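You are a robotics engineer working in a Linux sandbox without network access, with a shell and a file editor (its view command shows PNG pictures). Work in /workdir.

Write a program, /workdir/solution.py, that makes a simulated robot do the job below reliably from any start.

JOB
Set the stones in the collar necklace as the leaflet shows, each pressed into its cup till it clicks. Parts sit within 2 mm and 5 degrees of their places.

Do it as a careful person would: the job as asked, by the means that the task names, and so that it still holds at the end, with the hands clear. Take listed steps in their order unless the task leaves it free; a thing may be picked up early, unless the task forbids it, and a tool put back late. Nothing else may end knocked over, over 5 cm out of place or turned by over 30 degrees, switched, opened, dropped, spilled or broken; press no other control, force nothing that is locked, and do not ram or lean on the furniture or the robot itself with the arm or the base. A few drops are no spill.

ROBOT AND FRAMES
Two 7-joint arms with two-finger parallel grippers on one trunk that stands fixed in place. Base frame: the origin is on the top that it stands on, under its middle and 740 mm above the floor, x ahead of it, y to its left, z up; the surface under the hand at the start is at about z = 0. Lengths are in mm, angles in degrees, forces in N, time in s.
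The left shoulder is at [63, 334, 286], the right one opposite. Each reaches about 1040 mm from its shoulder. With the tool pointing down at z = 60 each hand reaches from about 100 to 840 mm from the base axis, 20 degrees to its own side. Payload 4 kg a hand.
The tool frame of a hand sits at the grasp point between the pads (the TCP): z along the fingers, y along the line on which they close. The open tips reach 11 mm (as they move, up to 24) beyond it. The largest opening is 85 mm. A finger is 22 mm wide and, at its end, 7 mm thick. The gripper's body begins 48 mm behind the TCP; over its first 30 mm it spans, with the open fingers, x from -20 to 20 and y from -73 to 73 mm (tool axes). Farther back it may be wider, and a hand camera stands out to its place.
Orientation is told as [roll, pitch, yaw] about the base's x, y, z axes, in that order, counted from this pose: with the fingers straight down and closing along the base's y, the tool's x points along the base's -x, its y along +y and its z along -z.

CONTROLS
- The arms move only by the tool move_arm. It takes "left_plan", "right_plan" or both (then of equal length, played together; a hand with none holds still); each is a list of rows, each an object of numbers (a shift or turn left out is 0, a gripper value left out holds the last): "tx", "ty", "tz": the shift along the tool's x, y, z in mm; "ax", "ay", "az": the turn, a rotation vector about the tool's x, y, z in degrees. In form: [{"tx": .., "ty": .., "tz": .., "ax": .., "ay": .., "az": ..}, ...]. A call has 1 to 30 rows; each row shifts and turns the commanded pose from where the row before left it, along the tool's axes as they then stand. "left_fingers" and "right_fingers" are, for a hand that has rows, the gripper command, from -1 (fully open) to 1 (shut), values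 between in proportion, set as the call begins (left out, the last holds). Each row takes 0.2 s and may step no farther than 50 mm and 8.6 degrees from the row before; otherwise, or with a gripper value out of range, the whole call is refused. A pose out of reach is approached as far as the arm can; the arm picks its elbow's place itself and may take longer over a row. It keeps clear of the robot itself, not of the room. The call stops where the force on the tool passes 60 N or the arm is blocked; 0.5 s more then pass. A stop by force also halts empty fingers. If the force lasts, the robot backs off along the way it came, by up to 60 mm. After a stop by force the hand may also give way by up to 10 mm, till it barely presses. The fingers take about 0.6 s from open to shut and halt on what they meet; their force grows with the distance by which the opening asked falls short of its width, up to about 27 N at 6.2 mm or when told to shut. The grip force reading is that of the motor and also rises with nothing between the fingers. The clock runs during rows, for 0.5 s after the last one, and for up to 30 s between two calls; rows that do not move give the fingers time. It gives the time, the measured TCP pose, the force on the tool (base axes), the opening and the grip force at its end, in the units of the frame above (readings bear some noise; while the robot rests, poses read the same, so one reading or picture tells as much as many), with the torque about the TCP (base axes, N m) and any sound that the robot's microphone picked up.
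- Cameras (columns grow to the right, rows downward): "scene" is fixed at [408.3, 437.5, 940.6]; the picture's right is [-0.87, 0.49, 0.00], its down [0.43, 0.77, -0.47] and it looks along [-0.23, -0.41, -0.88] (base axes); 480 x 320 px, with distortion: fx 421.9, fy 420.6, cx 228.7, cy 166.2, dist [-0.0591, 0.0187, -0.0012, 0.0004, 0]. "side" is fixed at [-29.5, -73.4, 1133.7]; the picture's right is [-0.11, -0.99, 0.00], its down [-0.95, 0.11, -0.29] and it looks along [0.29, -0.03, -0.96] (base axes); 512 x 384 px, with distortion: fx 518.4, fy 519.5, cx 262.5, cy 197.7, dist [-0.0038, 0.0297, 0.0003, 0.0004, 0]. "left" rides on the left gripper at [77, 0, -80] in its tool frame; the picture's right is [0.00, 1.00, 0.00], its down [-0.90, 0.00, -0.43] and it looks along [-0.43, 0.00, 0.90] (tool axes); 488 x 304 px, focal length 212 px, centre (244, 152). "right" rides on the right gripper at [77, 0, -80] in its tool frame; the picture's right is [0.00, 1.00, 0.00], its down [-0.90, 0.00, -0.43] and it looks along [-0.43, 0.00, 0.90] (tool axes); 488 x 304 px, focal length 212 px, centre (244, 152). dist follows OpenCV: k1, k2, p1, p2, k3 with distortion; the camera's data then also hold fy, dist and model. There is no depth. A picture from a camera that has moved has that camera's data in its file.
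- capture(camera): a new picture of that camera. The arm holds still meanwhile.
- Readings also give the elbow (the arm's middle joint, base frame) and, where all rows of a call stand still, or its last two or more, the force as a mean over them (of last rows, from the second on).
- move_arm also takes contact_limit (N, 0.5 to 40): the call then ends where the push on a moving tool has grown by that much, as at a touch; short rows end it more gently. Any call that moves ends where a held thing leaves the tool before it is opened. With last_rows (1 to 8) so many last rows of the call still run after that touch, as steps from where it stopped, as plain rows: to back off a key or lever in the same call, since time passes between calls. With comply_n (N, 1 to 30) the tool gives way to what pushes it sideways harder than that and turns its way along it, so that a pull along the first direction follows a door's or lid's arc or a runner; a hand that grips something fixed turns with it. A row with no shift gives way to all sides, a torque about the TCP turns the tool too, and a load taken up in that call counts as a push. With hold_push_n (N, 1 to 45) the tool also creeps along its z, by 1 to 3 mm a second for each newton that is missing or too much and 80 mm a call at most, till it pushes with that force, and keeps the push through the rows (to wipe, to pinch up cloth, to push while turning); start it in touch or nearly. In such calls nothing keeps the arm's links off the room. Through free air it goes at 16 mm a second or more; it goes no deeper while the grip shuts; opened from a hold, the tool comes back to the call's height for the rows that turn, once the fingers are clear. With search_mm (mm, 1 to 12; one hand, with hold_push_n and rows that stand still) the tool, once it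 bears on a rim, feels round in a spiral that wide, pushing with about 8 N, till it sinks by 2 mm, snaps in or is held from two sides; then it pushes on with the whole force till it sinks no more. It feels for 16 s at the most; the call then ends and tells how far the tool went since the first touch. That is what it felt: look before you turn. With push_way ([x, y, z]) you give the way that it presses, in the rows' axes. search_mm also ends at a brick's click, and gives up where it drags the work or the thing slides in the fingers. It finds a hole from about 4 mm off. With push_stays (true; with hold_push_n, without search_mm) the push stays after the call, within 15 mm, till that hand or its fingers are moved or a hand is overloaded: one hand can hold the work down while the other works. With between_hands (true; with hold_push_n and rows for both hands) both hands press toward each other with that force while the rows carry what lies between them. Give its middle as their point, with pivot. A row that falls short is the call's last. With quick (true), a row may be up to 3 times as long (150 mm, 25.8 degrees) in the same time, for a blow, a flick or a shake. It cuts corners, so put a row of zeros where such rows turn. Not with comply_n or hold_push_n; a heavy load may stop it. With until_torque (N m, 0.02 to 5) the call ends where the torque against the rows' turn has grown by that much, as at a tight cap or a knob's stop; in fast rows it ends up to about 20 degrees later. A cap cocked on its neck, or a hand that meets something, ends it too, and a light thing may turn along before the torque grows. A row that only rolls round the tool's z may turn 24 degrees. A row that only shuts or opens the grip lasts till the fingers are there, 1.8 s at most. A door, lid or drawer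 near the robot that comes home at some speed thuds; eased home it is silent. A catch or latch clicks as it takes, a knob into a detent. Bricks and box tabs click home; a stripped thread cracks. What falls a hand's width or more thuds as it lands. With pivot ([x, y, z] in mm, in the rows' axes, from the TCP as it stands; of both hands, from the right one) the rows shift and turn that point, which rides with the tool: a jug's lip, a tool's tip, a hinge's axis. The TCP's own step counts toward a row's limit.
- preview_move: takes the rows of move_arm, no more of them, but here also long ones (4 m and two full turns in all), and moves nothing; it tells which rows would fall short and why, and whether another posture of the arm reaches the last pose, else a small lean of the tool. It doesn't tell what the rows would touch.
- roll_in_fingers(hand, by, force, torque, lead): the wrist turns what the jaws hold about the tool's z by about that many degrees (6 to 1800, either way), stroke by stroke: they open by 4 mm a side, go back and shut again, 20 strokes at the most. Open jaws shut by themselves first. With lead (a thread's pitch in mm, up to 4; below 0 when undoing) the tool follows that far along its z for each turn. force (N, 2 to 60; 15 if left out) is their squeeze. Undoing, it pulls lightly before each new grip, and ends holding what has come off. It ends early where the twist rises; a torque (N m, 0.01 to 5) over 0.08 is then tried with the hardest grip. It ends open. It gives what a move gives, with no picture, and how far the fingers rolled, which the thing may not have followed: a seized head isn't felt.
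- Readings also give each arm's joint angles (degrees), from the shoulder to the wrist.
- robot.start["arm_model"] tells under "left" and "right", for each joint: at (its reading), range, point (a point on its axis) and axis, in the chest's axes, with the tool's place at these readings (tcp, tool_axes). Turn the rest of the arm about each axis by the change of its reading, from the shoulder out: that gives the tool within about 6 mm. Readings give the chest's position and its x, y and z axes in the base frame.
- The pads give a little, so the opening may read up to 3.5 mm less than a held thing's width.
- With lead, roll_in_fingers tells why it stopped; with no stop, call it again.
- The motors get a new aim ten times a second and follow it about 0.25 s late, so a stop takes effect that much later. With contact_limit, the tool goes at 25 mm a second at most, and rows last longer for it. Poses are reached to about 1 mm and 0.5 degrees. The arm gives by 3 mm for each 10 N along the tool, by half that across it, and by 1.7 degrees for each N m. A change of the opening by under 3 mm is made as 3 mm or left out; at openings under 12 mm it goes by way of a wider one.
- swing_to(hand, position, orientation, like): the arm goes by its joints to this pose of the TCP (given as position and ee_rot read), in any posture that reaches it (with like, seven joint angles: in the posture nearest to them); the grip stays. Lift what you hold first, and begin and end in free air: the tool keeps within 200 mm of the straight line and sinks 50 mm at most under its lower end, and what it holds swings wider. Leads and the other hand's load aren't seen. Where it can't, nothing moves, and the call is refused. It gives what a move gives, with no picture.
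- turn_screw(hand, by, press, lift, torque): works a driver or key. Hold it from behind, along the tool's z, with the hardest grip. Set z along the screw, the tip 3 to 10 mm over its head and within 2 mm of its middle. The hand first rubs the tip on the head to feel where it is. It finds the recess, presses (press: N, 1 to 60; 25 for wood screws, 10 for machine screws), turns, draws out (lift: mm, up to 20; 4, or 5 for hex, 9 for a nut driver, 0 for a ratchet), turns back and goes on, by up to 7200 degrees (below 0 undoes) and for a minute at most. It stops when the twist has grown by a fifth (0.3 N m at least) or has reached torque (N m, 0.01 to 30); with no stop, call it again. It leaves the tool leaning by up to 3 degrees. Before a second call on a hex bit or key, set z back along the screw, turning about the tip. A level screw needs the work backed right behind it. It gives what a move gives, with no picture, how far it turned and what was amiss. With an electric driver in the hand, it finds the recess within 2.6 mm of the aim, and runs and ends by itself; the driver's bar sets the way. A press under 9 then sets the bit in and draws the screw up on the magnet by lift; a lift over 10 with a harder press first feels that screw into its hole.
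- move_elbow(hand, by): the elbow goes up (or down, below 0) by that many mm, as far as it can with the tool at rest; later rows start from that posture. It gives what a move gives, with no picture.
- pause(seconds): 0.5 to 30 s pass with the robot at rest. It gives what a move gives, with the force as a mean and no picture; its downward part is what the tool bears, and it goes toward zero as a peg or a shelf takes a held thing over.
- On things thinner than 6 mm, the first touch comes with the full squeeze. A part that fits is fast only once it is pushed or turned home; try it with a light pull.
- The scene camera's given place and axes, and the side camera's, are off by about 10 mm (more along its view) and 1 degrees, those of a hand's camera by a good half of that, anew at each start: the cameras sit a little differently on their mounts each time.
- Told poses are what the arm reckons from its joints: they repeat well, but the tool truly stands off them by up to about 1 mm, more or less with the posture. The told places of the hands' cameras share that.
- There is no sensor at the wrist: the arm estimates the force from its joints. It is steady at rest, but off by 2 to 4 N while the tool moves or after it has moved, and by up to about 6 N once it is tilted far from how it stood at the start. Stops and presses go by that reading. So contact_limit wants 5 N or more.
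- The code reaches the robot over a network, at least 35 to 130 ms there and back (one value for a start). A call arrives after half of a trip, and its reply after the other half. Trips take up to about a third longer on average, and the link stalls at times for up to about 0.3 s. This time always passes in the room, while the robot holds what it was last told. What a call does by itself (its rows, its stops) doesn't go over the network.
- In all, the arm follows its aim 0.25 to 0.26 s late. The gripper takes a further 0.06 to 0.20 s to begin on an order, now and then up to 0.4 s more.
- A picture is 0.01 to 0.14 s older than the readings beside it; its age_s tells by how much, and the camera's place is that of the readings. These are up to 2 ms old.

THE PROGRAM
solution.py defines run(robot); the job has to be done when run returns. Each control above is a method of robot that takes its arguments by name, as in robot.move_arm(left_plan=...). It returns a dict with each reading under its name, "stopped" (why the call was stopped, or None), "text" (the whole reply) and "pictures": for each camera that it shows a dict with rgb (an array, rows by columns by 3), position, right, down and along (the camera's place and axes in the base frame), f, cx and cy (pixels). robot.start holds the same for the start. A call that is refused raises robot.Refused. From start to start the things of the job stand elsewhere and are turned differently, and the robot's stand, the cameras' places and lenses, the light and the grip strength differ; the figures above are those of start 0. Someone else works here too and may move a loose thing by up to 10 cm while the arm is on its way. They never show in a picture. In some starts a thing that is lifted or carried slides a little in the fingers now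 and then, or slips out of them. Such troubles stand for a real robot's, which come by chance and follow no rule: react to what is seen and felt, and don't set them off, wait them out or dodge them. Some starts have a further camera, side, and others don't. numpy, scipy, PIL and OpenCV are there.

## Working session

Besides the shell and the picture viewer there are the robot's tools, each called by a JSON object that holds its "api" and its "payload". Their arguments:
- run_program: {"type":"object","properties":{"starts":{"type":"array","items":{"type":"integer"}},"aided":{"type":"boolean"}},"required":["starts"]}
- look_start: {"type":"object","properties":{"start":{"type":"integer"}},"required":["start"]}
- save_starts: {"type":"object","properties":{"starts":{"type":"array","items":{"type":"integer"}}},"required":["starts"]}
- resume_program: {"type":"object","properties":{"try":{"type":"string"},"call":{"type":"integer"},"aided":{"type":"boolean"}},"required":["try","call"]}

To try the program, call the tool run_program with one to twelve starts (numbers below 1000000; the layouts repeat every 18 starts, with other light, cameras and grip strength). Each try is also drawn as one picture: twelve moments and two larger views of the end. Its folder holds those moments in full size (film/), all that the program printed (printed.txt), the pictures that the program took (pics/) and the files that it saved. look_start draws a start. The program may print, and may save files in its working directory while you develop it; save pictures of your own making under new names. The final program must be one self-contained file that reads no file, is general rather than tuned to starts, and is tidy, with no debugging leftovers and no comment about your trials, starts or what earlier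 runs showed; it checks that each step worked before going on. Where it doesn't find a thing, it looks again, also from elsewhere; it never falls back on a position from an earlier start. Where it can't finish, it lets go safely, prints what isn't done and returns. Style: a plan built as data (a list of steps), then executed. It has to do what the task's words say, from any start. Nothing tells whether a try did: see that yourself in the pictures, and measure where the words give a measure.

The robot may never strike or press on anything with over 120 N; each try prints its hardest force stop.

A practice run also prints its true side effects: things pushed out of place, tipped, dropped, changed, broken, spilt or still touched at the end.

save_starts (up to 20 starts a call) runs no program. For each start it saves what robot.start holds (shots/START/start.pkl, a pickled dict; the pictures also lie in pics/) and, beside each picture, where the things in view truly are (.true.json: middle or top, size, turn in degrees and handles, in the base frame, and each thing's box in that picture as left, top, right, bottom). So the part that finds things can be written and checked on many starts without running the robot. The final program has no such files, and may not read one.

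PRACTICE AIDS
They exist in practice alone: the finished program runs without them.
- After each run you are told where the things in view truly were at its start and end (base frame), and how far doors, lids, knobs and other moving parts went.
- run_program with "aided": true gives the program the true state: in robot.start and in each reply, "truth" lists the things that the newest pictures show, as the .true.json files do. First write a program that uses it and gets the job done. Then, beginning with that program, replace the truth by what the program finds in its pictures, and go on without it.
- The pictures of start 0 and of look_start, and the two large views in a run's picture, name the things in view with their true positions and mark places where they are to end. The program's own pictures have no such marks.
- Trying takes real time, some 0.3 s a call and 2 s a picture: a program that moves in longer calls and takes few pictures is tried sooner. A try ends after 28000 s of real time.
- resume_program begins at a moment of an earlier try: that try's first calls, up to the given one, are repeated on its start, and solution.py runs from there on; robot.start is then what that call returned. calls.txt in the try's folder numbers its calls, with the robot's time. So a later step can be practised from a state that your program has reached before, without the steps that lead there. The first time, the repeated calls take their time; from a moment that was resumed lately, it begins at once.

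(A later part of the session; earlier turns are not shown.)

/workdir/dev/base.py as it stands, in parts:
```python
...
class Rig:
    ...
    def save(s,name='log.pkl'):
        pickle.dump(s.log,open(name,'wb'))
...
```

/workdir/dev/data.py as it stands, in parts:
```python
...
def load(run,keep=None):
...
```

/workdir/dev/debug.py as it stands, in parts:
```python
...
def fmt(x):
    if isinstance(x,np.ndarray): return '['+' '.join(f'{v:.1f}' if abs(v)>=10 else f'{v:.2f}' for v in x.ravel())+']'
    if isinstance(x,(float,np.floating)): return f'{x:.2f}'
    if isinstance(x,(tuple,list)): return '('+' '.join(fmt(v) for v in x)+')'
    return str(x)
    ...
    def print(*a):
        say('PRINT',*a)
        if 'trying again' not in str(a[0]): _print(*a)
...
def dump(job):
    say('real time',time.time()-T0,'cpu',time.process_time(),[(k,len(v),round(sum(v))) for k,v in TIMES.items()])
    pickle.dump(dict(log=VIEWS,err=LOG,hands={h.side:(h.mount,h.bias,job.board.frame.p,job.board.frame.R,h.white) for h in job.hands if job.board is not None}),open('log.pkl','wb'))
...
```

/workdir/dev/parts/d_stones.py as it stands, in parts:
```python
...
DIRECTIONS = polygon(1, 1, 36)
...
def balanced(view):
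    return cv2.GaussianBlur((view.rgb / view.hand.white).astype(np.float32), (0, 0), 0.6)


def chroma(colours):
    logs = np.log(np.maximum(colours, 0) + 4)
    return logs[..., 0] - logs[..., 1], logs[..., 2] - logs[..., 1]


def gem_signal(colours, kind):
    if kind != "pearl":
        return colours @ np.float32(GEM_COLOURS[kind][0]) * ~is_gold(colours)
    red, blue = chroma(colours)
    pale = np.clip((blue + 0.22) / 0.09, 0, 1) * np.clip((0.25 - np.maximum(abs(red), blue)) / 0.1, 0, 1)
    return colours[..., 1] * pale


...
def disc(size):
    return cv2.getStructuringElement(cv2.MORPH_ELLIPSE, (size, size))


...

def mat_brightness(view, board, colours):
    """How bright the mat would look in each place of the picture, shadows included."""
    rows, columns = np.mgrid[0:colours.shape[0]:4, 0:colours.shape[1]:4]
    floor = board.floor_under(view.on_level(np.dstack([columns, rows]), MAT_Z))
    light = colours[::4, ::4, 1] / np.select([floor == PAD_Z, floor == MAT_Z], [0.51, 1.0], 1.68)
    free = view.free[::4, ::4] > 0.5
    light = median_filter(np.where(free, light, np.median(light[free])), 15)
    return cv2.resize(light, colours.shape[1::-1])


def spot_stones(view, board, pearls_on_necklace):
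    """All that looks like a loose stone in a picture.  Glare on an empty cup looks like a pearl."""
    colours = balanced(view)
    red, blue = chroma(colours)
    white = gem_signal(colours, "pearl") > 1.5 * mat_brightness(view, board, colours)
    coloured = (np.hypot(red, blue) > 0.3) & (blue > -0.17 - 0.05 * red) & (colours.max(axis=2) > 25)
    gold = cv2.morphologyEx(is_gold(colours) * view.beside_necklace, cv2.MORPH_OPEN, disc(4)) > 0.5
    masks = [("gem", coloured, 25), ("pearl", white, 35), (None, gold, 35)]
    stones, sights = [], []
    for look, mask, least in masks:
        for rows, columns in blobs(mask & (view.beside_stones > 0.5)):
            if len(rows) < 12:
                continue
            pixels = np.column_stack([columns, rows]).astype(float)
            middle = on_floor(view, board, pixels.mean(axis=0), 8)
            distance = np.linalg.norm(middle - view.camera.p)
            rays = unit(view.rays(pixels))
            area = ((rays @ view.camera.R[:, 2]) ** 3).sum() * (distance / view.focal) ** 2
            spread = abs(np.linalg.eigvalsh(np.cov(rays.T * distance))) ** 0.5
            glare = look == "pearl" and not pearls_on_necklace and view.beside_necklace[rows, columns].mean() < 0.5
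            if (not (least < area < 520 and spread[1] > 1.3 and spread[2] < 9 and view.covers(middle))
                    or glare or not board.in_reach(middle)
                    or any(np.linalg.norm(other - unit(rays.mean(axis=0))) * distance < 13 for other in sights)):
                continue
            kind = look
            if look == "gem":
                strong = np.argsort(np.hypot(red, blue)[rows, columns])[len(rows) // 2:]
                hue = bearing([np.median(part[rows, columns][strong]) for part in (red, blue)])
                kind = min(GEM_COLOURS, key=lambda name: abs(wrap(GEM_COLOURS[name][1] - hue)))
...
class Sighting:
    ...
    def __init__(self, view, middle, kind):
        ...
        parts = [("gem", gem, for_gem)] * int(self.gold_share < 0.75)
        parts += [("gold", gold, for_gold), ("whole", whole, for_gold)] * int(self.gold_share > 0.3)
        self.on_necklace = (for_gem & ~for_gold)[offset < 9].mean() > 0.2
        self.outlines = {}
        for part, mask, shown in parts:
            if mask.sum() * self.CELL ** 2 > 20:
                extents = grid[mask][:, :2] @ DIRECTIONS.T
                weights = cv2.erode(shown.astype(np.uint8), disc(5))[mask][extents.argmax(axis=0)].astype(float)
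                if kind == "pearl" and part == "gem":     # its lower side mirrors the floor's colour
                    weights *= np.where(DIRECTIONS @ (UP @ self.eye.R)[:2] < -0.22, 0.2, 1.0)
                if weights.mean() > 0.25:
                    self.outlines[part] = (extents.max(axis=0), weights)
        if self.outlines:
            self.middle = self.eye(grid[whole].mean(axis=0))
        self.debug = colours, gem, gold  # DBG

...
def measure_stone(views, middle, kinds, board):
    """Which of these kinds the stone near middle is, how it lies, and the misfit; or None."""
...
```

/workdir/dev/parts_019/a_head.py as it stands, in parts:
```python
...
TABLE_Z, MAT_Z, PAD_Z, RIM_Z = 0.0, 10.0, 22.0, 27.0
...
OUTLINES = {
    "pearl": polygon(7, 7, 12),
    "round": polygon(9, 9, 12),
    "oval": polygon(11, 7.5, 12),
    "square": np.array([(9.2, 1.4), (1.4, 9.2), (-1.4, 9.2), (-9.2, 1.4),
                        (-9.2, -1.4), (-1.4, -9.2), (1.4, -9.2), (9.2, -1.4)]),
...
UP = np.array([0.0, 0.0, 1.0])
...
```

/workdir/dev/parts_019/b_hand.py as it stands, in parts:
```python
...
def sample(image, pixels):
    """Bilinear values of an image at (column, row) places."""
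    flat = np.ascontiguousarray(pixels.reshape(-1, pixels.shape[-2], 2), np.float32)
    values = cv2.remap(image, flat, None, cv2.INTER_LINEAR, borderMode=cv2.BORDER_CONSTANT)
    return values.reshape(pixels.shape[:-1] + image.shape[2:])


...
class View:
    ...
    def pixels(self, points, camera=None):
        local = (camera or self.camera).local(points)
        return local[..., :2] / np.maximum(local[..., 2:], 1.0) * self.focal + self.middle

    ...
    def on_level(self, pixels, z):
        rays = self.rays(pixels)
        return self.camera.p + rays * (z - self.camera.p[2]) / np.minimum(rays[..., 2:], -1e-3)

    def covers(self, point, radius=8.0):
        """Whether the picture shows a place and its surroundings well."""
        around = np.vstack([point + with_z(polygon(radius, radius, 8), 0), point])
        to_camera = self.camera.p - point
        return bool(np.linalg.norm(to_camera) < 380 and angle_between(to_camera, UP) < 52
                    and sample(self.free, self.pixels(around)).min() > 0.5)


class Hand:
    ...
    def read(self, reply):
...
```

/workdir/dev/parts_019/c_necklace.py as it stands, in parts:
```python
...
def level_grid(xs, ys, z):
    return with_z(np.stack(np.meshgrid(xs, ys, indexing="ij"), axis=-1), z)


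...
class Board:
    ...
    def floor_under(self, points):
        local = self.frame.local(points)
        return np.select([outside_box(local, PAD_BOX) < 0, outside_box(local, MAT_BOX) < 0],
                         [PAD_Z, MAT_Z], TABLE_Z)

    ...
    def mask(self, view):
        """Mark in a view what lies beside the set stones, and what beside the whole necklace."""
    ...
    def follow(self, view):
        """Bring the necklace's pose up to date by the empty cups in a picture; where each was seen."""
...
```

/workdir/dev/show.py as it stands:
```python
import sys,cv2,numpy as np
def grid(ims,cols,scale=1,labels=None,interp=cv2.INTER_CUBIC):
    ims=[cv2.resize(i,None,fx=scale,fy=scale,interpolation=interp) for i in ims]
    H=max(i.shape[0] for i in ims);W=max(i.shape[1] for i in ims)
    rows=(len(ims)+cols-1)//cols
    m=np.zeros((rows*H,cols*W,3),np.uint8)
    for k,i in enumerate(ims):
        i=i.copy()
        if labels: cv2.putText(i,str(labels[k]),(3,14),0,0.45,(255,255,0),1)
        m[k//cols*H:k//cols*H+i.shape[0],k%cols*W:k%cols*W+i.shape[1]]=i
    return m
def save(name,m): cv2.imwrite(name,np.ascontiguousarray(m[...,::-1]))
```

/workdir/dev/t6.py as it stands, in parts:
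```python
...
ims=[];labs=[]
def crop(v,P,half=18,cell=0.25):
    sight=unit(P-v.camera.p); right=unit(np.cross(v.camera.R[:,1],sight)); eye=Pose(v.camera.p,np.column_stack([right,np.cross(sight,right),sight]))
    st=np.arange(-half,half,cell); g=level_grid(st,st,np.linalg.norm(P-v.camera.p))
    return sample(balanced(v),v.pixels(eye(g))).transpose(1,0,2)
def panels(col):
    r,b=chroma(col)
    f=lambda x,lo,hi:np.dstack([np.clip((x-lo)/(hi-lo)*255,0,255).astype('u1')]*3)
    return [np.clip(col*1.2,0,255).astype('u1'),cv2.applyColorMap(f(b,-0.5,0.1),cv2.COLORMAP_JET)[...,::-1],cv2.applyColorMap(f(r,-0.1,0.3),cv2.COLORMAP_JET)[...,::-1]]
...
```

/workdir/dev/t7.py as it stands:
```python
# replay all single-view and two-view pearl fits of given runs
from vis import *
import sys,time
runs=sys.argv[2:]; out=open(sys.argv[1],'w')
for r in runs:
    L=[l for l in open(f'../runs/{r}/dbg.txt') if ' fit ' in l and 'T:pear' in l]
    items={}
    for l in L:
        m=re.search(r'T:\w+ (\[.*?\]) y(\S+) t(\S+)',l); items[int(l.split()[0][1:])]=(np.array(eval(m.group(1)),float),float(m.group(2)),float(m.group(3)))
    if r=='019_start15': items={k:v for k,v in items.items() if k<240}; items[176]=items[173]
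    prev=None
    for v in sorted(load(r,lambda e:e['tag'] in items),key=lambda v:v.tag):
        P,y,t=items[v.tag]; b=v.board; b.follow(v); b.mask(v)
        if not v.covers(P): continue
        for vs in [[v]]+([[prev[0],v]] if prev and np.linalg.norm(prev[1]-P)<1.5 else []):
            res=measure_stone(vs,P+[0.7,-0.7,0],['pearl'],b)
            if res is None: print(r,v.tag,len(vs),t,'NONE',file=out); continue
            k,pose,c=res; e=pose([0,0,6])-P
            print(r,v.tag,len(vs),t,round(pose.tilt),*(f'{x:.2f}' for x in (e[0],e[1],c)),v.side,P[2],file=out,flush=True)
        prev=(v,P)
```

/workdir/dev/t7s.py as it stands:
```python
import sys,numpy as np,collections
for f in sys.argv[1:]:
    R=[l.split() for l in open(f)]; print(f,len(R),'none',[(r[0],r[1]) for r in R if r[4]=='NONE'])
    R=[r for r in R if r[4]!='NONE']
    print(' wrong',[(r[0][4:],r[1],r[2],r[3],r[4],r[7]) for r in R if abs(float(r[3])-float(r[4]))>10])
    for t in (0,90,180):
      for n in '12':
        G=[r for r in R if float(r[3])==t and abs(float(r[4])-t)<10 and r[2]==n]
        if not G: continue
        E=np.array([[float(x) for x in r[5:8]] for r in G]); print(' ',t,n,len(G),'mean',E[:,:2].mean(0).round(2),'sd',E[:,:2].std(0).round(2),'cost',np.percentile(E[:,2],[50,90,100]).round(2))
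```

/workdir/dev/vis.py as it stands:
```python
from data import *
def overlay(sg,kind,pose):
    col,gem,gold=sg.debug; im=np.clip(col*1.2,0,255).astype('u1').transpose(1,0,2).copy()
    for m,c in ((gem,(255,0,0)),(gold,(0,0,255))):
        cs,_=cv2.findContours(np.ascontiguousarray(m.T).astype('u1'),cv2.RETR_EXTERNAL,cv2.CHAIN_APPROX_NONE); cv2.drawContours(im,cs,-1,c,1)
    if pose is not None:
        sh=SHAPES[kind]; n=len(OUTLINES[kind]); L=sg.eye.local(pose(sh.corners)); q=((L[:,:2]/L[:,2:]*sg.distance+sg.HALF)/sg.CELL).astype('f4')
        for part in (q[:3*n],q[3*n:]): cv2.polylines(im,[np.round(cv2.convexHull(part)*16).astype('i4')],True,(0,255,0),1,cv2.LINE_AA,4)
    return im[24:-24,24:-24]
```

```bash
cd /workdir/dev; cat > t9.py <<'E'
from t6 import *
ims.clear(); labs.clear()
def sh(r,tags,P):
    for v in load(r,lambda e:e['tag'] in tags):
        Q=np.array(P,float) if P else None
        if Q is None:
            T=[t for t in v.truth if 'stone' in t['name']]; Q=np.array(min(T,key=lambda t:np.linalg.norm(np.array(t['centre'])-v.tool([0,0,60])))['centre'],float)
        v.board.follow(v); v.board.mask(v)
        s=[(x.kind,fmt(x.middle)) for x in spot_stones(v,v.board,False) if np.linalg.norm(x.middle-Q)<25]
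        res=measure_stone([v],Q,set(OUTLINES),v.board)
        print(r,v.tag,Q,s,res and (res[0],res[1].tilt,res[2]),v.covers(Q))
        ims.extend(panels(crop(v,Q,24))); labs.extend([v.tag,'blue','red'])
sh('020_start26',(147,154,164,211),None)
sh('020_start28',(78,179,192,412),None)
sh('020_start30',(134,148,198),None)
sh('020_start33',(199,241),None)
save('a.png',grid(ims,9,0.9,labs))
E
python t9.py; cd ..; w(){ awk -v a=$2 -v b=$3 '{n=substr($1,2)+0} n>=a && n<=b' runs/020_start$1/dbg.txt | cut -c1-240; echo; }; w 32 318 340; w 25 172 192; w 23 304 316; w 30 283 293
```

```text
020_start26 147 [323. 167.  17.] [] ('pearl', 89.99999999999999, np.float64(0.19343849264322718)) True
020_start26 154 [258. 273.   6.] [] ('pearl', 0.0, np.float64(0.06692032712341152)) True
020_start26 164 [258. 273.   6.] [] ('pearl', 0.0, np.float64(0.08891914091980116)) True
020_start26 211 [323. 167.  17.] [] ('pearl', 89.99999999999999, np.float64(0.19394154976036346)) True
020_start28 78 [169.  72.   7.] [] ('pearl', 89.99999999999999, np.float64(0.9106571259775579)) True
020_start28 179 [169.  72.   7.] [] ('pearl', 89.99999999999999, np.float64(0.7146337188252453)) True
020_start28 192 [169.  72.   7.] [] ('pearl', 89.99999999999999, np.float64(0.7676813442589594)) True
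020_start28 412 [ 345. -411.   16.] [('oval', '[346.2 -412.1 16.0]')] ('oval', 0.0, np.float64(0.045542930852466294)) True
020_start30 134 [143. 291.   6.] [] ('pearl', 0.0, np.float64(0.42067329007764004)) True
020_start30 148 [143. 291.   6.] [] ('pearl', 0.0, np.float64(0.39638068865238163)) True
020_start30 198 [143. 291.   6.] [] ('pearl', 0.0, np.float64(0.4423946787718304)) True
020_start33 199 [191. 264.   7.] [] ('pearl', 0.0, np.float64(0.07222653795545558)) True
020_start33 241 [191. 264.   7.] [] ('pearl', 0.0, np.float64(0.11783576144127503)) True
#321   top [0.48 0.24 0.10] [-2.60 2.40 12.7] 0.00
#322    press [-1.49 0.78 -6.49] [0.32 -0.05 -1.30] [0.20 -0.90 13.5] (snap)
#323 CUP oval [58.4 -87.6 27.0]
#326   fit oval 1 (oval [228.4 292.7 5.20] 0.00 -100.54 0.04) T:oval [228.0, 292.0, 6.0] y169.0 t0
#326   plan set ((r 4.20 0 174) (r 4.80 -10 174) (r 5.00 20 174) (r 5.30 10 174) (r 5.40 0 116) (r 5.40 10 195)) 12
#329   fit oval 2 (oval [228.4 292.7 5.20] 0.00 -101.25 0.07) T:oval [228.0, 292.0, 6.0] y169.0 t0
#329   plan set () 0
#329   plan shift () 0
#329   plan rescue () 0
#329 PRINT Step 4, oval: there is no way to take the oval stone; trying again.
#333   fit oval 1 (oval [228.2 292.5 5.20] 0.00 -100.23 0.06) T:oval [228.0, 292.0, 6.0] y169.0 t0
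#333   plan set ((r 4.20 0 175) (r 4.80 -10 175) (r 5.10 10 175) (r 5.20 20 175) (r 5.50 -10 195) (r 5.50 0 195)) 11
#336   fit oval 2 (oval [228.4 292.6 5.20] 0.00 -101.32 0.09) T:oval [228.0, 292.0, 6.0] y169.0 t0
#336   plan set ((r 3.90 0 173) (r 4.20 0 194) (r 4.50 10 173) (r 5.00 20 173) (r 5.30 10 194) (r 5.40 -10 173)) 8
#340   took [0.99 -0.74 0.16] gap 14.80 14.76 held [3.50 0.00 26.7] pitch 0.00 0.00 (71.30 61.10 -7.70 58.80 7.50 60.50 -10.50)

#174   took [-0.90 0.86 -1.58] gap 17.30 17.39 held [0.00 0.00 26.6] pitch 0.00 0.00 (84.20 67.90 34.30 46.70 -32.80 72.80 44.00)
#177   hover cup [0.12 -0.38 0.00] true ([1.73 0.31 18.6] 2) [0.63 0.00 19.0]
#178   above [0.95 -0.14 3.80]
#179   seat (0 0 0) [0.66 -0.06 1.20] [-3.20 3.20 12.6]
#180   seat (1.60 0 0) [1.51 0.44 1.10] [-1.60 1.40 11.3]
#181   seat (-1.60 0 0) [-0.23 0.49 1.10] [0.40 2.60 11.5]
#182   seat (0.80 1.40 0) [0.96 1.10 1.20] [0.70 0.40 11.1]
#183   seat (-0.80 -1.40 0) [0.02 -0.51 1.10] [-3.70 3.00 12.3]
#184   seat (0.80 -1.40 0) [0.96 -0.86 1.10] [-2.90 -0.20 10.9]
#185   seat (-0.80 1.40 0) [-0.07 1.89 1.30] [-0.60 2.40 14.4]
#186   seat (3.20 0 0) [4.03 0.19 1.80] [-2.50 2.40 13.0]
#187   seat (-3.20 0 0) [-2.82 -0.28 1.70] [-1.90 2.80 12.4]
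#188   seat (1.60 0 0) [1.46 -0.17 1.40] [-0.30 0.20 11.8]
#188 PRINT Step 3, round: the stone doesn't sink into its cup; trying again.
#192   put [0.22 0.54 0.10] [1.80 -1.80 3.70] (63.30 37.10 24.40 119.80 -30.30 29.50 103.70)

#304    press [-1.75 -4.75 -8.55] [-0.52 -1.08 -1.20] [-0.60 0.90 20.3] (snap)
#305 CUP oval [58.4 87.6 27.0]
#305 switch to left
#312    STOP stopped in row 27 (left hand): the arm was blocked (arm near the robot's body); the comman (-1.10 -0.20 1.00) (-1.40 -0.10 -1.80) (65.40 65.00 -40.40 48.10 36.90 76.90 -4.80) (-42.80 -22.80 74.90 110.30 22.40 77.10 -118.50)
#312 PRINT Step 4, oval: stopped in row 27 (left hand): the arm was blocked (arm near the robot's body); the commanded pose is now the measured one; trying again.
#314    preview (row 1 (row 1: the arm would meet the robot's body; short by 3.0 mm and 0.0 degrees; no clear posture reaches the last pose from here; it does with the tool turned by [-15.0, 0.0, 0.0] degrees about the base axes))

#284   top [0.56 0.28 0.20] [-1.80 2.10 8.80] 0.00
#285    press [-2.66 2.57 -8.57] [-0.31 -0.20 -0.10] [0.40 0.90 13.6] ()
#286    press [-4.77 5.60 -16.4] [-0.31 -0.20 -1.10] [1.40 1.30 22.5] (snap)
#287 CUP round [53.1 -54.1 27.0]
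#289    STOP stopped in row 9 (left hand): the arm was blocked (arm near the robot's body); the command (-0.20 -0.60 -0.80) (0.60 -0.40 0.70) (80.30 53.80 5.40 64.00 -9.10 49.00 16.00) (-110.70 -1.40 29.20 109.00 0.60 72.30 -90.20)
#289 PRINT Step 3, round: stopped in row 9 (left hand): the arm was blocked (arm near the robot's body); the commanded pose is now the measured one; trying again.
#291    preview (row 1 (row 1: the arm would meet the robot's body; short by 3.0 mm and 0.0 degrees; no clear posture reaches the last pose from here; it does with the tool turned by [-10.0, 10.0, -3.0] degrees about the base axes))
```

View /workdir/dev/a.png

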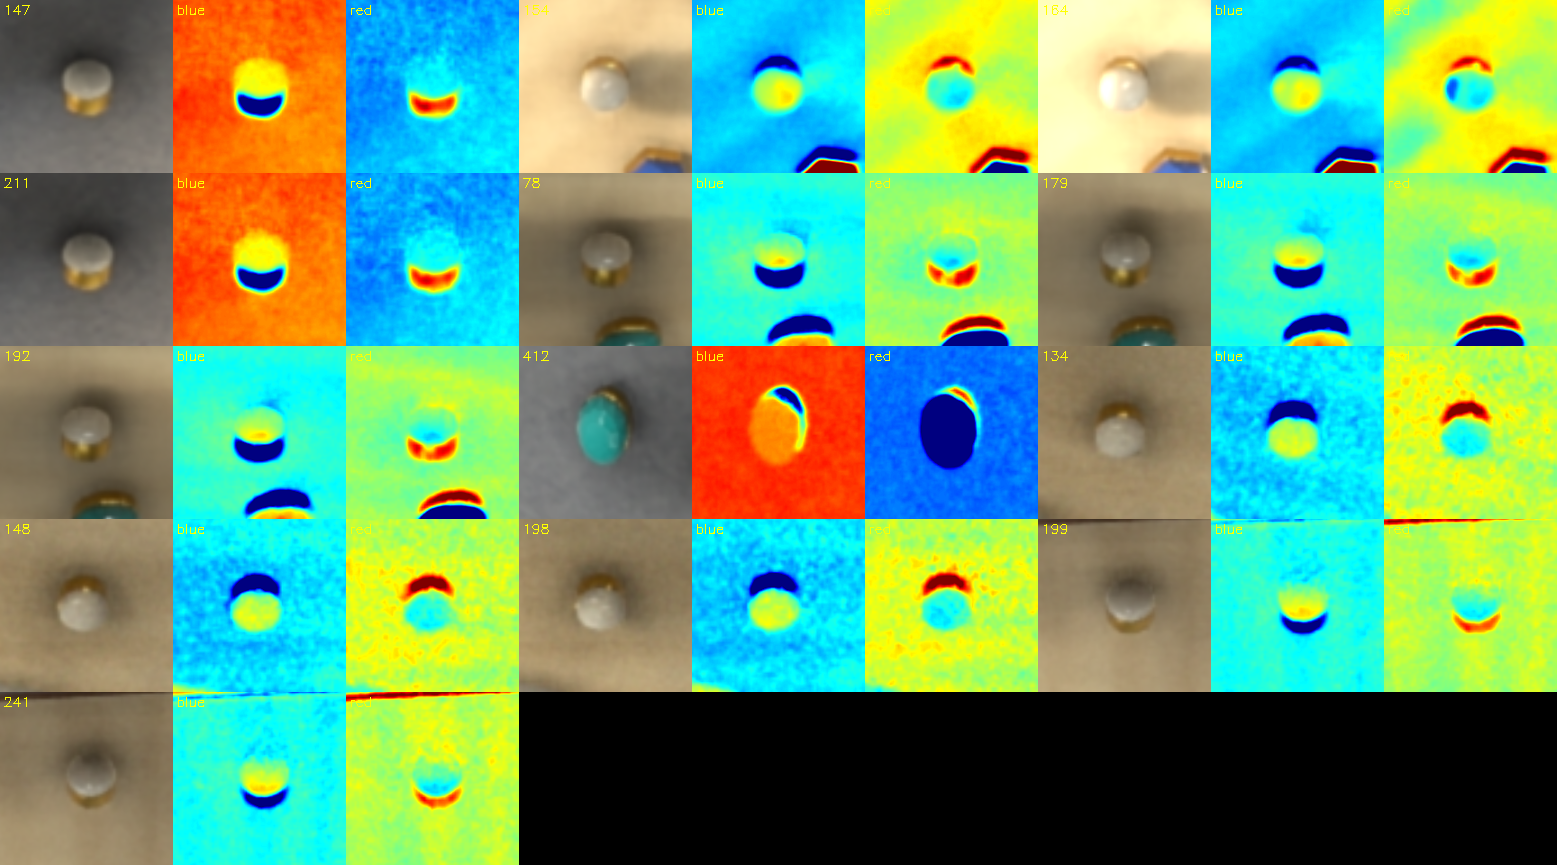

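```bash
cd /workdir/dev; cat > t10.py <<'E'
# spotting statistics over logged views: misses and false finds
from t6 import *
import collections,os
ims.clear(); labs.clear()
runs=[os.path.basename(r) for r in sorted(glob.glob('../runs/019_*')+glob.glob('../runs/020_*')) if os.path.exists(r+'/log.pkl')]
runs=runs[int(sys.argv[1])::int(sys.argv[2])]; rec=[]
for r in runs:
    for v in load(r,lambda e:e['tag']>15 and 'held' not in e and e['tag']<330):
        b=v.board; b.follow(v); b.mask(v); S=spot_stones(v,b,True)
        T=[t for t in v.truth if 'stone' in t['name']]
        for t in T:
            P=np.array(t['centre'],float)
            if t['centre'][2]!=30 and v.covers(P,16) and sample(v.beside_stones,v.pixels(P[None]))[0]>0.5:
                m=[s for s in S if np.linalg.norm((s.middle-P)[:2])<14]
                k=t['name'].split()[0]; d=np.linalg.norm(P-v.camera.p)
                if not m or (m[0].kind not in (k,None)): rec.append(('miss' if not m else 'kind',r,v.tag,k,t['tilt'],round(d),fmt(P),crop(v,P,24,0.4)))
                else: rec.append(('ok',r,v.tag,k,t['tilt'],round(d),fmt(P),None))
        for s in S:
            if not any(np.linalg.norm((s.middle-t['centre'])[:2])<14 and t['centre'][2]!=30 for t in T):
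                rec.append(('false',r,v.tag,s.kind,0,round(np.linalg.norm(s.middle-v.camera.p)),fmt(s.middle),crop(v,s.middle,24,0.4)))
pickle.dump(rec,open(f'spot{sys.argv[1]}.pkl','wb'))
E
cat > t10s.py <<'E'
from data import *
import collections
rec=sum((pickle.load(open(f'spot{i}.pkl','rb')) for i in (0,1)),[])
print(sorted(collections.Counter((x[0],str(x[3]),'near' if x[5]<200 else 'far') for x in rec).items()))
R=[x for x in rec if x[0] in sys.argv[1].split(',')]
seen=collections.Counter(); Q=[]
for x in R:
    key=(x[1],x[3],tuple(np.round(np.array(x[6][1:-1].split(),float)/15))); seen[key]+=1
    if seen[key]<=int(sys.argv[2]): Q.append(x)
Q=Q[:84]
save('a.png',grid([np.clip(x[7],0,255).astype('u1') for x in Q],14,0.95,[f'{x[1][9:]}.{x[2]} {str(x[3])[:2]}{x[5]}' for x in Q]))
print(len(R),len(Q),[(x[1][9:],x[2],x[6]) for x in Q if x[0]=='false' and float(x[6][1:-1].split()[2])<22])
E
time (python t10.py 0 2 & python t10.py 1 2; wait); python t10s.py false 1
```

```text
[(('false', 'None', 'far'), 16), (('false', 'None', 'near'), 20), (('false', 'pearl', 'far'), 67), (('false', 'pearl', 'near'), 71), (('kind', 'oval', 'far'), 1), (('miss', 'oval', 'far'), 5), (('miss', 'oval', 'near'), 1), (('miss', 'pearl', 'far'), 13), (('miss', 'pearl', 'near'), 27), (('miss', 'round', 'far'), 1), (('ok', 'hexagon', 'far'), 110), (('ok', 'hexagon', 'near'), 104), (('ok', 'oval', 'far'), 207), (('ok', 'oval', 'near'), 343), (('ok', 'pearl', 'far'), 266), (('ok', 'pearl', 'near'), 360), (('ok', 'round', 'far'), 160), (('ok', 'round', 'near'), 133), (('ok', 'square', 'far'), 213), (('ok', 'square', 'near'), 128), (('ok', 'teardrop', 'far'), 90), (('ok', 'teardrop', 'near'), 28)]
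174 84 [('22', 65, '[8.08 333.7 6.00]'), ('26', 63, '[220.0 151.9 16.0]'), ('26', 66, '[338.7 265.1 6.00]'), ('26', 158, '[-1.71 341.7 6.00]'), ('26', 164, '[180.8 231.0 6.00]'), ('26', 171, '[42.7 394.1 6.00]'), ('26', 171, '[175.0 235.8 6.00]'), ('26', 171, '[172.1 214.8 6.00]'), ('26', 171, '[151.5 235.2 6.00]'), ('26', 171, '[146.6 169.7 6.00]'), ('29', 70, '[5.27 81.3 6.00]'), ('32', 42, '[105.3 123.2 6.00]'), ('32', 42, '[189.7 142.6 6.00]'), ('32', 42, '[163.3 158.3 6.00]'), ('32', 42, '[185.6 116.5 6.00]'), ('32', 42, '[158.7 122.5 6.00]'), ('32', 45, '[217.5 254.2 6.00]'), ('32', 45, '[185.4 240.7 6.00]'), ('32', 45, '[189.7 52.1 6.00]'), ('32', 51, '[98.6 145.9 6.00]'), ('32', 51, '[145.8 188.1 6.00]'), ('32', 51, '[144.0 167.8 6.00]'), ('32', 71, '[102.1 177.1 6.00]'), ('32', 74, '[86.6 151.2 6.00]'), ('32', 97, '[296.0 259.8 6.00]'), ('32', 97, '[196.1 260.3 6.00]'), ('32', 97, '[239.6 254.0 6.00]'), ('32', 97, '[264.2 251.5 6.00]'), ('32', 100, '[201.9 306.2 6.00]'), ('32', 100, '[197.8 272.5 6.00]'), ('32', 100, '[222.5 265.0 6.00]'), ('32', 100, '[181.0 196.4 6.00]'), ('32', 329, '[375.5 321.8 6.00]'), ('32', 329, '[375.4 273.7 6.00]'), ('32', 329, '[234.5 266.3 6.00]')]
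real	0m29.646s
user	0m57.884s
sys	0m0.566s
```

View /workdir/dev/a.png

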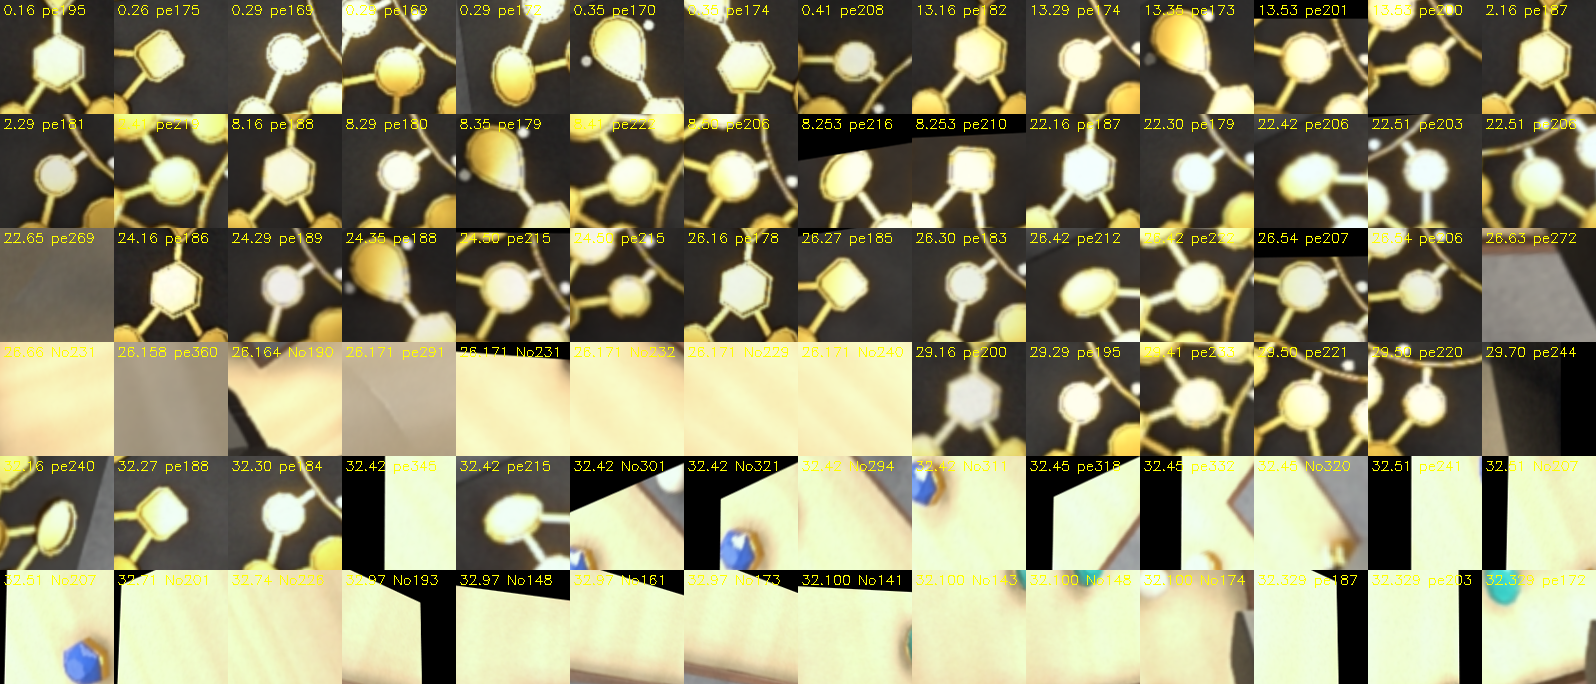

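```bash
cd /workdir/dev; python t10s.py miss,kind 2; cp a.png b.png; cat > t11.py <<'E'
from data import *
ims=[];labs=[]
for r,tags in (('020_start32',(45,97,100,326,329,333)),('020_start26',(66,164,171))):
    for v in load(r,lambda e:e['tag'] in tags): ims.append(v.rgb); labs.append(f'{r[9:]}.{v.tag}'); print(v.hand.white)
save('a.png',grid(ims,3,1,labs))
E
python t11.py
```

```text
[(('false', 'None', 'far'), 16), (('false', 'None', 'near'), 20), (('false', 'pearl', 'far'), 67), (('false', 'pearl', 'near'), 71), (('kind', 'oval', 'far'), 1), (('miss', 'oval', 'far'), 5), (('miss', 'oval', 'near'), 1), (('miss', 'pearl', 'far'), 13), (('miss', 'pearl', 'near'), 27), (('miss', 'round', 'far'), 1), (('ok', 'hexagon', 'far'), 110), (('ok', 'hexagon', 'near'), 104), (('ok', 'oval', 'far'), 207), (('ok', 'oval', 'near'), 343), (('ok', 'pearl', 'far'), 266), (('ok', 'pearl', 'near'), 360), (('ok', 'round', 'far'), 160), (('ok', 'round', 'near'), 133), (('ok', 'square', 'far'), 213), (('ok', 'square', 'near'), 128), (('ok', 'teardrop', 'far'), 90), (('ok', 'teardrop', 'near'), 28)]
48 25 []
[1.06 1.   1.04]
[1.06 1.   1.04]
[1.06 1.   1.04]
[1.06 1.   1.04]
[1.06 1.   1.04]
[1.06 1.   1.04]
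[1.02 1.   1.05]
[1.02 1.   1.05]
[1.02 1.   1.05]
```

View /workdir/dev/a.png

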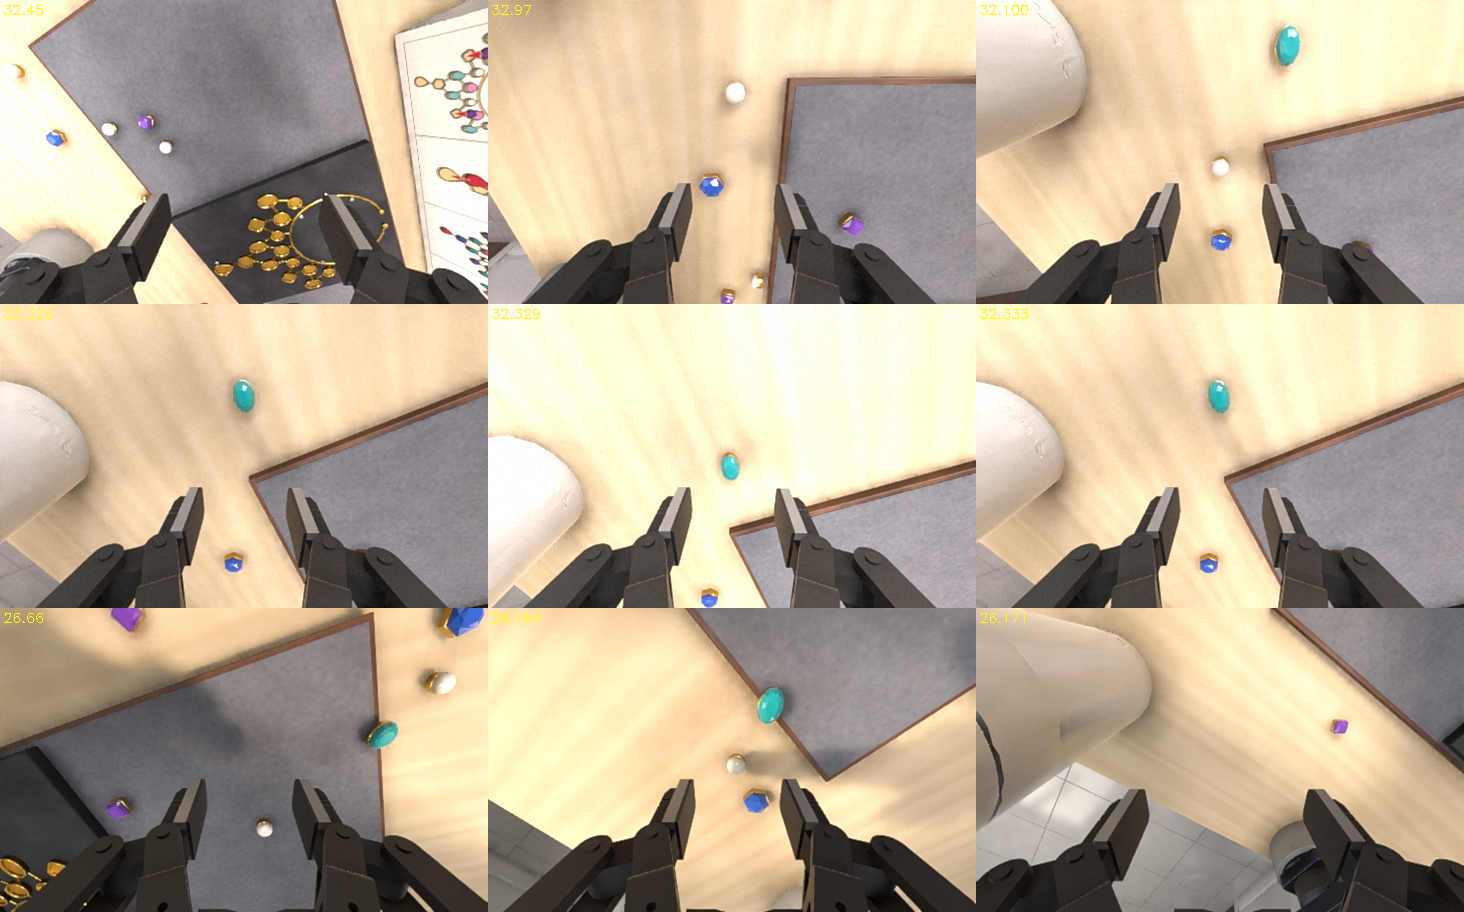

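View /workdir/dev/b.png

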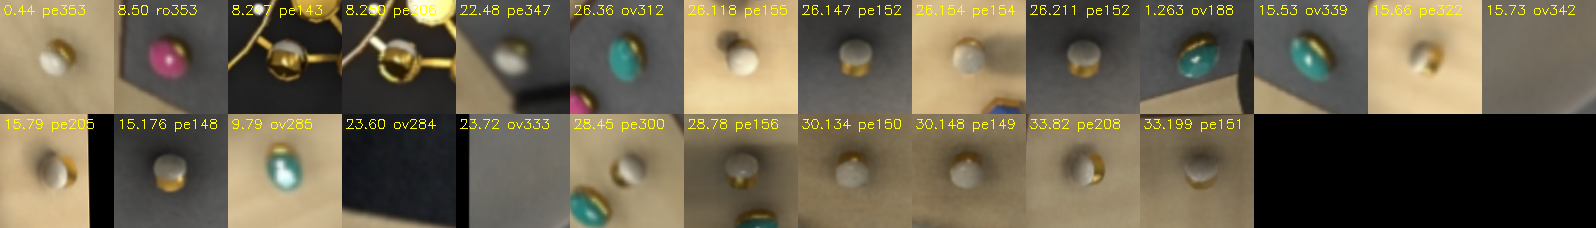

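```bash
cd /workdir/dev; cat > t12.py <<'E'
from data import *
import os
runs=[os.path.basename(r) for r in sorted(glob.glob('../runs/019_*')+glob.glob('../runs/020_*'))]
A=[];B=[]
for r in runs:
    a=[];bb=[]
    for v in load(r,lambda e:e['tag']>10 and e['tag']<300):
        b=v.board; b.follow(v); fl=[c.filled for c in b.cups]
        for c in b.cups:
            if c.filled and c.kind!='pearl': continue
            P=b.necklace(c.place)+[0,0,6 if c.filled else -1]
            if not v.covers(P,8): continue
            px=v.pixels(P+level_grid(np.arange(-4,4.1),np.arange(-4,4.1),0)); raw=sample(v.rgb,px).astype(float); col=raw/v.hand.white
            pale=gem_signal(col,'pearl')>0.5*col[...,1]
            if pale.mean()>0.5 and np.median(raw[...,1])>80: (a if c.filled else bb).append(np.median(raw[...,1][pale]))
    print(r,len(a),np.percentile(a,[10,50,90]) if a else '',len(bb),np.percentile(bb,[0,10,50]) if bb else '')
E
python t12.py
```

```text
019_start0 21 [178. 217. 245.] 10 [231.  240.  253.5]
019_start1 15 [150.8 179.  205.2] 5 [253.  253.8 255. ]
019_start13 10 [174.8 184.  209.1] 3 [255. 255. 255.]
019_start15 0  5 [236.  243.6 255. ]
019_start2 14 [161.9 186.5 234.8] 5 [226.  232.4 255. ]
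019_start3 16 [158.5  178.   206.25] 7 [222.  224.4 232. ]
019_start8 44 [140.6 160.5 179.4] 14 [137.  247.3 255. ]
019_start9 11 [204. 249. 255.] 14 [255. 255. 255.]
020_start22 14 [112.8 174.  199.8] 9 [254.  254.8 255. ]
020_start23 15 [113.  160.  192.8] 5 [241.  242.2 244. ]
020_start24 19 [125.4 168.  213. ] 4 [238.  240.1 245.5]
020_start25 17 [135.2 164.  189.6] 1 [255. 255. 255.]
020_start26 2 [199.7 206.5 213.3] 8 [234.  238.9 242.5]
020_start28 16 [146.5  189.75 229.  ] 11 [208. 209. 236.]
020_start29 16 [157.  204.5 225.5] 9 [234.  246.8 254. ]
020_start30 10 [139.4 172.5 193.2] 4 [252.  252.6 254.5]
020_start32 22 [206.3 237.  254. ] 11 [254. 254. 255.]
020_start33 4 [123.95 129.75 155.5 ] 1 [251. 251. 251.]
020_start34 16 [122.5 165.  206. ] 3 [246.  246.4 248. ]
020_start35 16 [144.  189.5 242.5] 7 [242.  242.6 253. ]
```

```bash
cd /workdir/dev; python - <<'E'
p='parts/d_stones.py'; s=open(p).read()
def rep(a,b):
    global s
    assert s.count(a)==1,(s.count(a),a); s=s.replace(a,b)
rep('''    red, blue = chroma(colours)
    return (blue < np.clip(-0.22 - 2.5 * red, -0.5, -0.22)) & (red > -0.1) & (red < -0.6 * blue)
''','''    """Gold is yellower than the wood, which itself turns yellow where it is overexposed."""
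    red, blue = chroma(colours)
    limit = np.clip(-0.22 - 2.5 * red, -0.5, np.where(colours[..., 1] > 195, -0.45, -0.22))
    return (blue < limit) & (red > -0.1) & (red < -0.6 * blue)
''')
old=s[s.index("def mat_brightness("):s.index("    coloured = (np.hypot")]
new='''def surroundings(view, board, colours):
    """For each place of a picture, how bright the mat would look there and how blue the floor is."""
    rows, columns = np.mgrid[0:colours.shape[0]:4, 0:colours.shape[1]:4]
    floor = board.floor_under(view.on_level(np.dstack([columns, rows]), MAT_Z))
    light = colours[::4, ::4, 1] / np.select([floor == PAD_Z, floor == MAT_Z], [0.51, 1.0], 1.68)
    free = view.free[::4, ::4] > 0.5
    return [cv2.resize(median_filter(np.where(free, part, np.median(part[free])), 15), colours.shape[1::-1])
            for part in (light, chroma(colours[::4, ::4])[1])]


def spot_stones(view, board, pearls_on_necklace):
    """All that looks like a loose stone in a picture.  Glare on an empty cup looks like a pearl."""
    colours = balanced(view)
    red, blue = chroma(colours)
    light, floor_blue = surroundings(view, board, colours)
    white = gem_signal(colours, "pearl") > light * np.where(abs(blue - floor_blue) > 0.075, 0.85, 1.5)
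    white = cv2.morphologyEx(white.astype(np.uint8), cv2.MORPH_OPEN, disc(3)) > 0
'''
s=s.replace(old,new)
rep('''            glare = look == "pearl" and not pearls_on_necklace and view.beside_necklace[rows, columns].mean() < 0.5
''','''            glare = (look == "pearl" and view.beside_necklace[rows, columns].mean() < 0.5
                     and not (pearls_on_necklace and np.median(view.rgb[rows, columns, 1]) < 235))
''')
rep('''                if kind == "pearl" and part == "gem":     # its lower side mirrors the floor's colour
                    weights *= np.where(DIRECTIONS @ (UP @ self.eye.R)[:2] < -0.22, 0.2, 1.0)
''','''                if kind == "pearl":     # its lower side mirrors the floor's colour
                    lower = DIRECTIONS @ (UP @ self.eye.R)[:2] < -0.22
                    weights[lower & gem[mask][extents.argmax(axis=0)]] *= 0.2
''')
open(p,'w').write(s)
E
time (python t10.py 0 2 & python t10.py 1 2; wait); python t10s.py miss,kind,false 1
R=$(ls ../runs | grep -E "^(019|020)"); (python t7.py new.txt $R; python t7s.py new.txt) & (python t8.py new8.txt $R; wc -l new8.txt; grep -E "BAD|NONE" new8.txt); wait
```

```text
[(('false', 'pearl', 'far'), 233), (('false', 'pearl', 'near'), 244), (('kind', 'oval', 'far'), 1), (('miss', 'oval', 'far'), 5), (('miss', 'oval', 'near'), 1), (('miss', 'pearl', 'far'), 11), (('miss', 'pearl', 'near'), 3), (('miss', 'round', 'far'), 1), (('ok', 'hexagon', 'far'), 110), (('ok', 'hexagon', 'near'), 104), (('ok', 'oval', 'far'), 207), (('ok', 'oval', 'near'), 343), (('ok', 'pearl', 'far'), 268), (('ok', 'pearl', 'near'), 384), (('ok', 'round', 'far'), 160), (('ok', 'round', 'near'), 133), (('ok', 'square', 'far'), 213), (('ok', 'square', 'near'), 128), (('ok', 'teardrop', 'far'), 90), (('ok', 'teardrop', 'near'),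 28)]
499 84 [('0', 47, '[416.8 220.9 16.0]'), ('0', 53, '[416.9 -441.4 16.0]'), ('0', 102, '[78.6 -78.5 6.00]'), ('0', 124, '[214.1 228.9 16.0]'), ('0', 152, '[158.6 -262.3 16.0]'), ('0', 156, '[160.9 -240.8 16.0]'), ('0', 180, '[168.0 -457.9 16.0]'), ('0', 204, '[164.4 -455.6 16.0]'), ('0', 234, '[170.5 219.9 16.0]'), ('13', 44, '[214.0 218.3 16.0]'), ('13', 50, '[467.9 219.9 16.0]'), ('13', 50, '[469.4 40.1 16.0]'), ('13', 53, '[346.3 -439.6 16.0]'), ('13', 56, '[458.3 217.5 16.0]'), ('13', 68, '[466.4 -454.6 16.0]'), ('13', 74, '[209.1 84.3 16.0]'), ('13', 82, '[209.8 216.3 16.0]'), ('13', 85, '[213.1 72.7 16.0]'), ('13', 204, '[214.2 -458.5 16.0]'), ('13', 298, '[225.3 -455.8 16.0]'), ('13', 321, '[219.3 -459.6 16.0]'), ('2', 44, '[215.2 215.0 16.0]'), ('2', 47, '[217.0 -240.9 16.0]'), ('2', 50, '[466.1 219.5 16.0]'), ('2', 50, '[466.9 36.0 16.0]'), ('2', 53, '[305.0 -445.9 16.0]'), ('2', 53, '[463.5 -445.1 16.0]'), ('2', 99, '[212.3 150.2 16.0]'), ('2', 102, '[217.7 164.3 16.0]'), ('2', 121, '[211.8 225.8 16.0]'), ('2', 218, '[214.8 -457.6 16.0]'), ('2', 248, '[224.2 -455.2 16.0]'), ('2', 270, '[218.6 -459.6 16.0]'), ('8', 44, '[219.5 219.0 16.0]'), ('8', 47, '[204.3 122.4 16.0]'), ('8', 50, '[344.0 -438.0 16.0]'), ('8', 53, '[461.3 217.3 16.0]'), ('8', 65, '[466.0 -454.5 16.0]'), ('8', 68, '[463.3 217.7 16.0]'), ('8', 129, '[212.3 225.1 16.0]'), ('8', 164, '[384.9 227.4 16.0]'), ('8', 292, '[458.2 -378.3 16.0]'), ('8', 295, '[221.0 211.9 16.0]'), ('8', 298, '[207.6 -231.8 16.0]'), ('8', 304, '[225.3 -454.1 16.0]'), ('8', 304, '[220.2 -397.0 16.0]'), ('8', 322, '[214.5 158.4 16.0]'), ('22', 48, '[471.0 220.5 16.0]'), ('22', 48, '[469.3 43.3 16.0]'), ('22', 48, '[220.3 148.5 16.0]'), ('22', 59, '[207.8 20.3 16.0]'), ('22', 65, '[7.95 333.7 6.00]'), ('22', 74, '[212.6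 -442.5 16.0]'), ('22', 101, '[208.4 73.5 16.0]'), ('22', 104, '[209.6 83.6 16.0]'), ('22', 124, '[272.7 216.0 16.0]'), ('22', 148, '[473.3 216.2 16.0]'), ('22', 171, '[218.2 225.8 16.0]'), ('22', 247, '[217.8 -458.1 16.0]'), ('22', 298, '[222.3 -457.0 16.0]'), ('24', 50, '[253.9 -445.3 16.0]'), ('24', 50, '[345.5 -436.5 16.0]'), ('24', 50, '[365.9 -447.3 16.0]'), ('24', 50, '[467.2 -424.7 16.0]'), ('24', 53, '[465.2 218.1 16.0]'), ('24', 53, '[467.3 86.8 16.0]'), ('24', 62, '[202.2 -338.1 16.0]'), ('24', 62, '[201.4 -3.93 16.0]'), ('24', 65, '[466.0 -453.0 16.0]'), ('24', 68, '[208.9 96.5 16.0]'), ('24', 71, '[209.0 141.8 16.0]'), ('24', 71, '[206.4 76.3 16.0]'), ('24', 113, '[215.2 224.4 16.0]'), ('24', 136, '[302.5 126.5 16.0]'), ('24', 139, '[357.8 220.3 16.0]'), ('24', 139, '[265.8 224.8 16.0]'), ('24', 163, '[203.7 -233.0 16.0]'), ('24', 213, '[214.1 -456.7 16.0]')]
new.txt 468 none []
 wrong [('start0', '82', '1', '0.0', '90', '0.03'), ('start15', '135', '1', '180.0', '90', '0.24'), ('start30', '216', '1', '0.0', '90', '0.03'), ('start33', '116', '1', '180.0', '90', '0.22')]
  0 1 167 mean [0.07 0.15] sd [0.73 0.54] cost [0.06 0.1  0.22]
  0 2 89 mean [0.08 0.16] sd [0.78 0.56] cost [0.06 0.1  0.21]
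  90 1 109 mean [0.06 0.18] sd [0.88 0.57] cost [0.19 0.3  0.47]
  90 2 91 mean [0.03 0.15] sd [0.84 0.53] cost [0.22 0.27 0.34]
  180 1 4 mean [-0.08 -0.05] sd [0.82 0.29] cost [0.08 0.11 0.12]
  180 2 4 mean [-0.25 -0.09] sd [1.31 0.44] cost [0.14 0.18 0.18]
236 new8.txt
019_start13 252 1 90.0 90 0.02 -0.96 0.57 left 19.0 round round round BAD
019_start13 252 2 90.0 90 0.29 -0.63 0.53 left 19.0 round round round BAD
019_start15 135 1 180.0 90 3.53 -3.05 0.25 right 6.0 pearl pearl None BAD
019_start2 385 1 90.0 90 -0.06 0.24 0.76 left 18.0 square oval None BAD
019_start2 385 2 90.0 90 -0.30 0.89 0.52 left 18.0 square square None BAD
019_start8 229 1 90.0 90 0.11 3.01 0.21 left 17.0 pearl pearl pearl BAD
020_start22 135 1 90.0 90 3.84 0.85 0.35 right 7.0 pearl pearl pearl BAD
020_start22 135 2 90.0 90 2.58 0.92 0.35 right 7.0 pearl pearl pearl BAD
020_start24 419 1 50.0 90 1.34 -0.02 1.21 right 11.0 hexagon hexagon hexagon BAD
020_start24 422 1 50.0 0 -0.85 -1.69 0.94 right 11.0 hexagon hexagon hexagon BAD
020_start24 422 2 50.0 50 -0.37 0.21 0.53 right 11.0 hexagon hexagon hexagon BAD
020_start24 425 1 50.0 0 1.41 -0.63 0.53 right 11.0 hexagon hexagon hexagon BAD
020_start28 205 1 90.0 90 -0.60 -0.01 0.49 right 7.0 pearl pearl None BAD
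020_start32 126 1 90.0 90 2.40 0.68 0.23 right 7.0 pearl pearl pearl BAD
020_start32 126 2 90.0 90 2.40 0.70 0.23 right 7.0 pearl pearl pearl BAD
020_start32 129 1 90.0 90 3.48 0.56 0.37 right 7.0 pearl pearl pearl BAD
020_start32 129 2 90.0 90 3.49 0.50 0.30 right 7.0 pearl pearl pearl BAD
020_start33 116 1 180.0 90 -5.59 0.15 0.22 left 6.0 pearl pearl None BAD
020_start33 116 2 180.0 180 -2.21 0.43 0.18 left 6.0 pearl pearl None BAD
real	0m34.526s
user	1m7.372s
sys	0m0.873s
```

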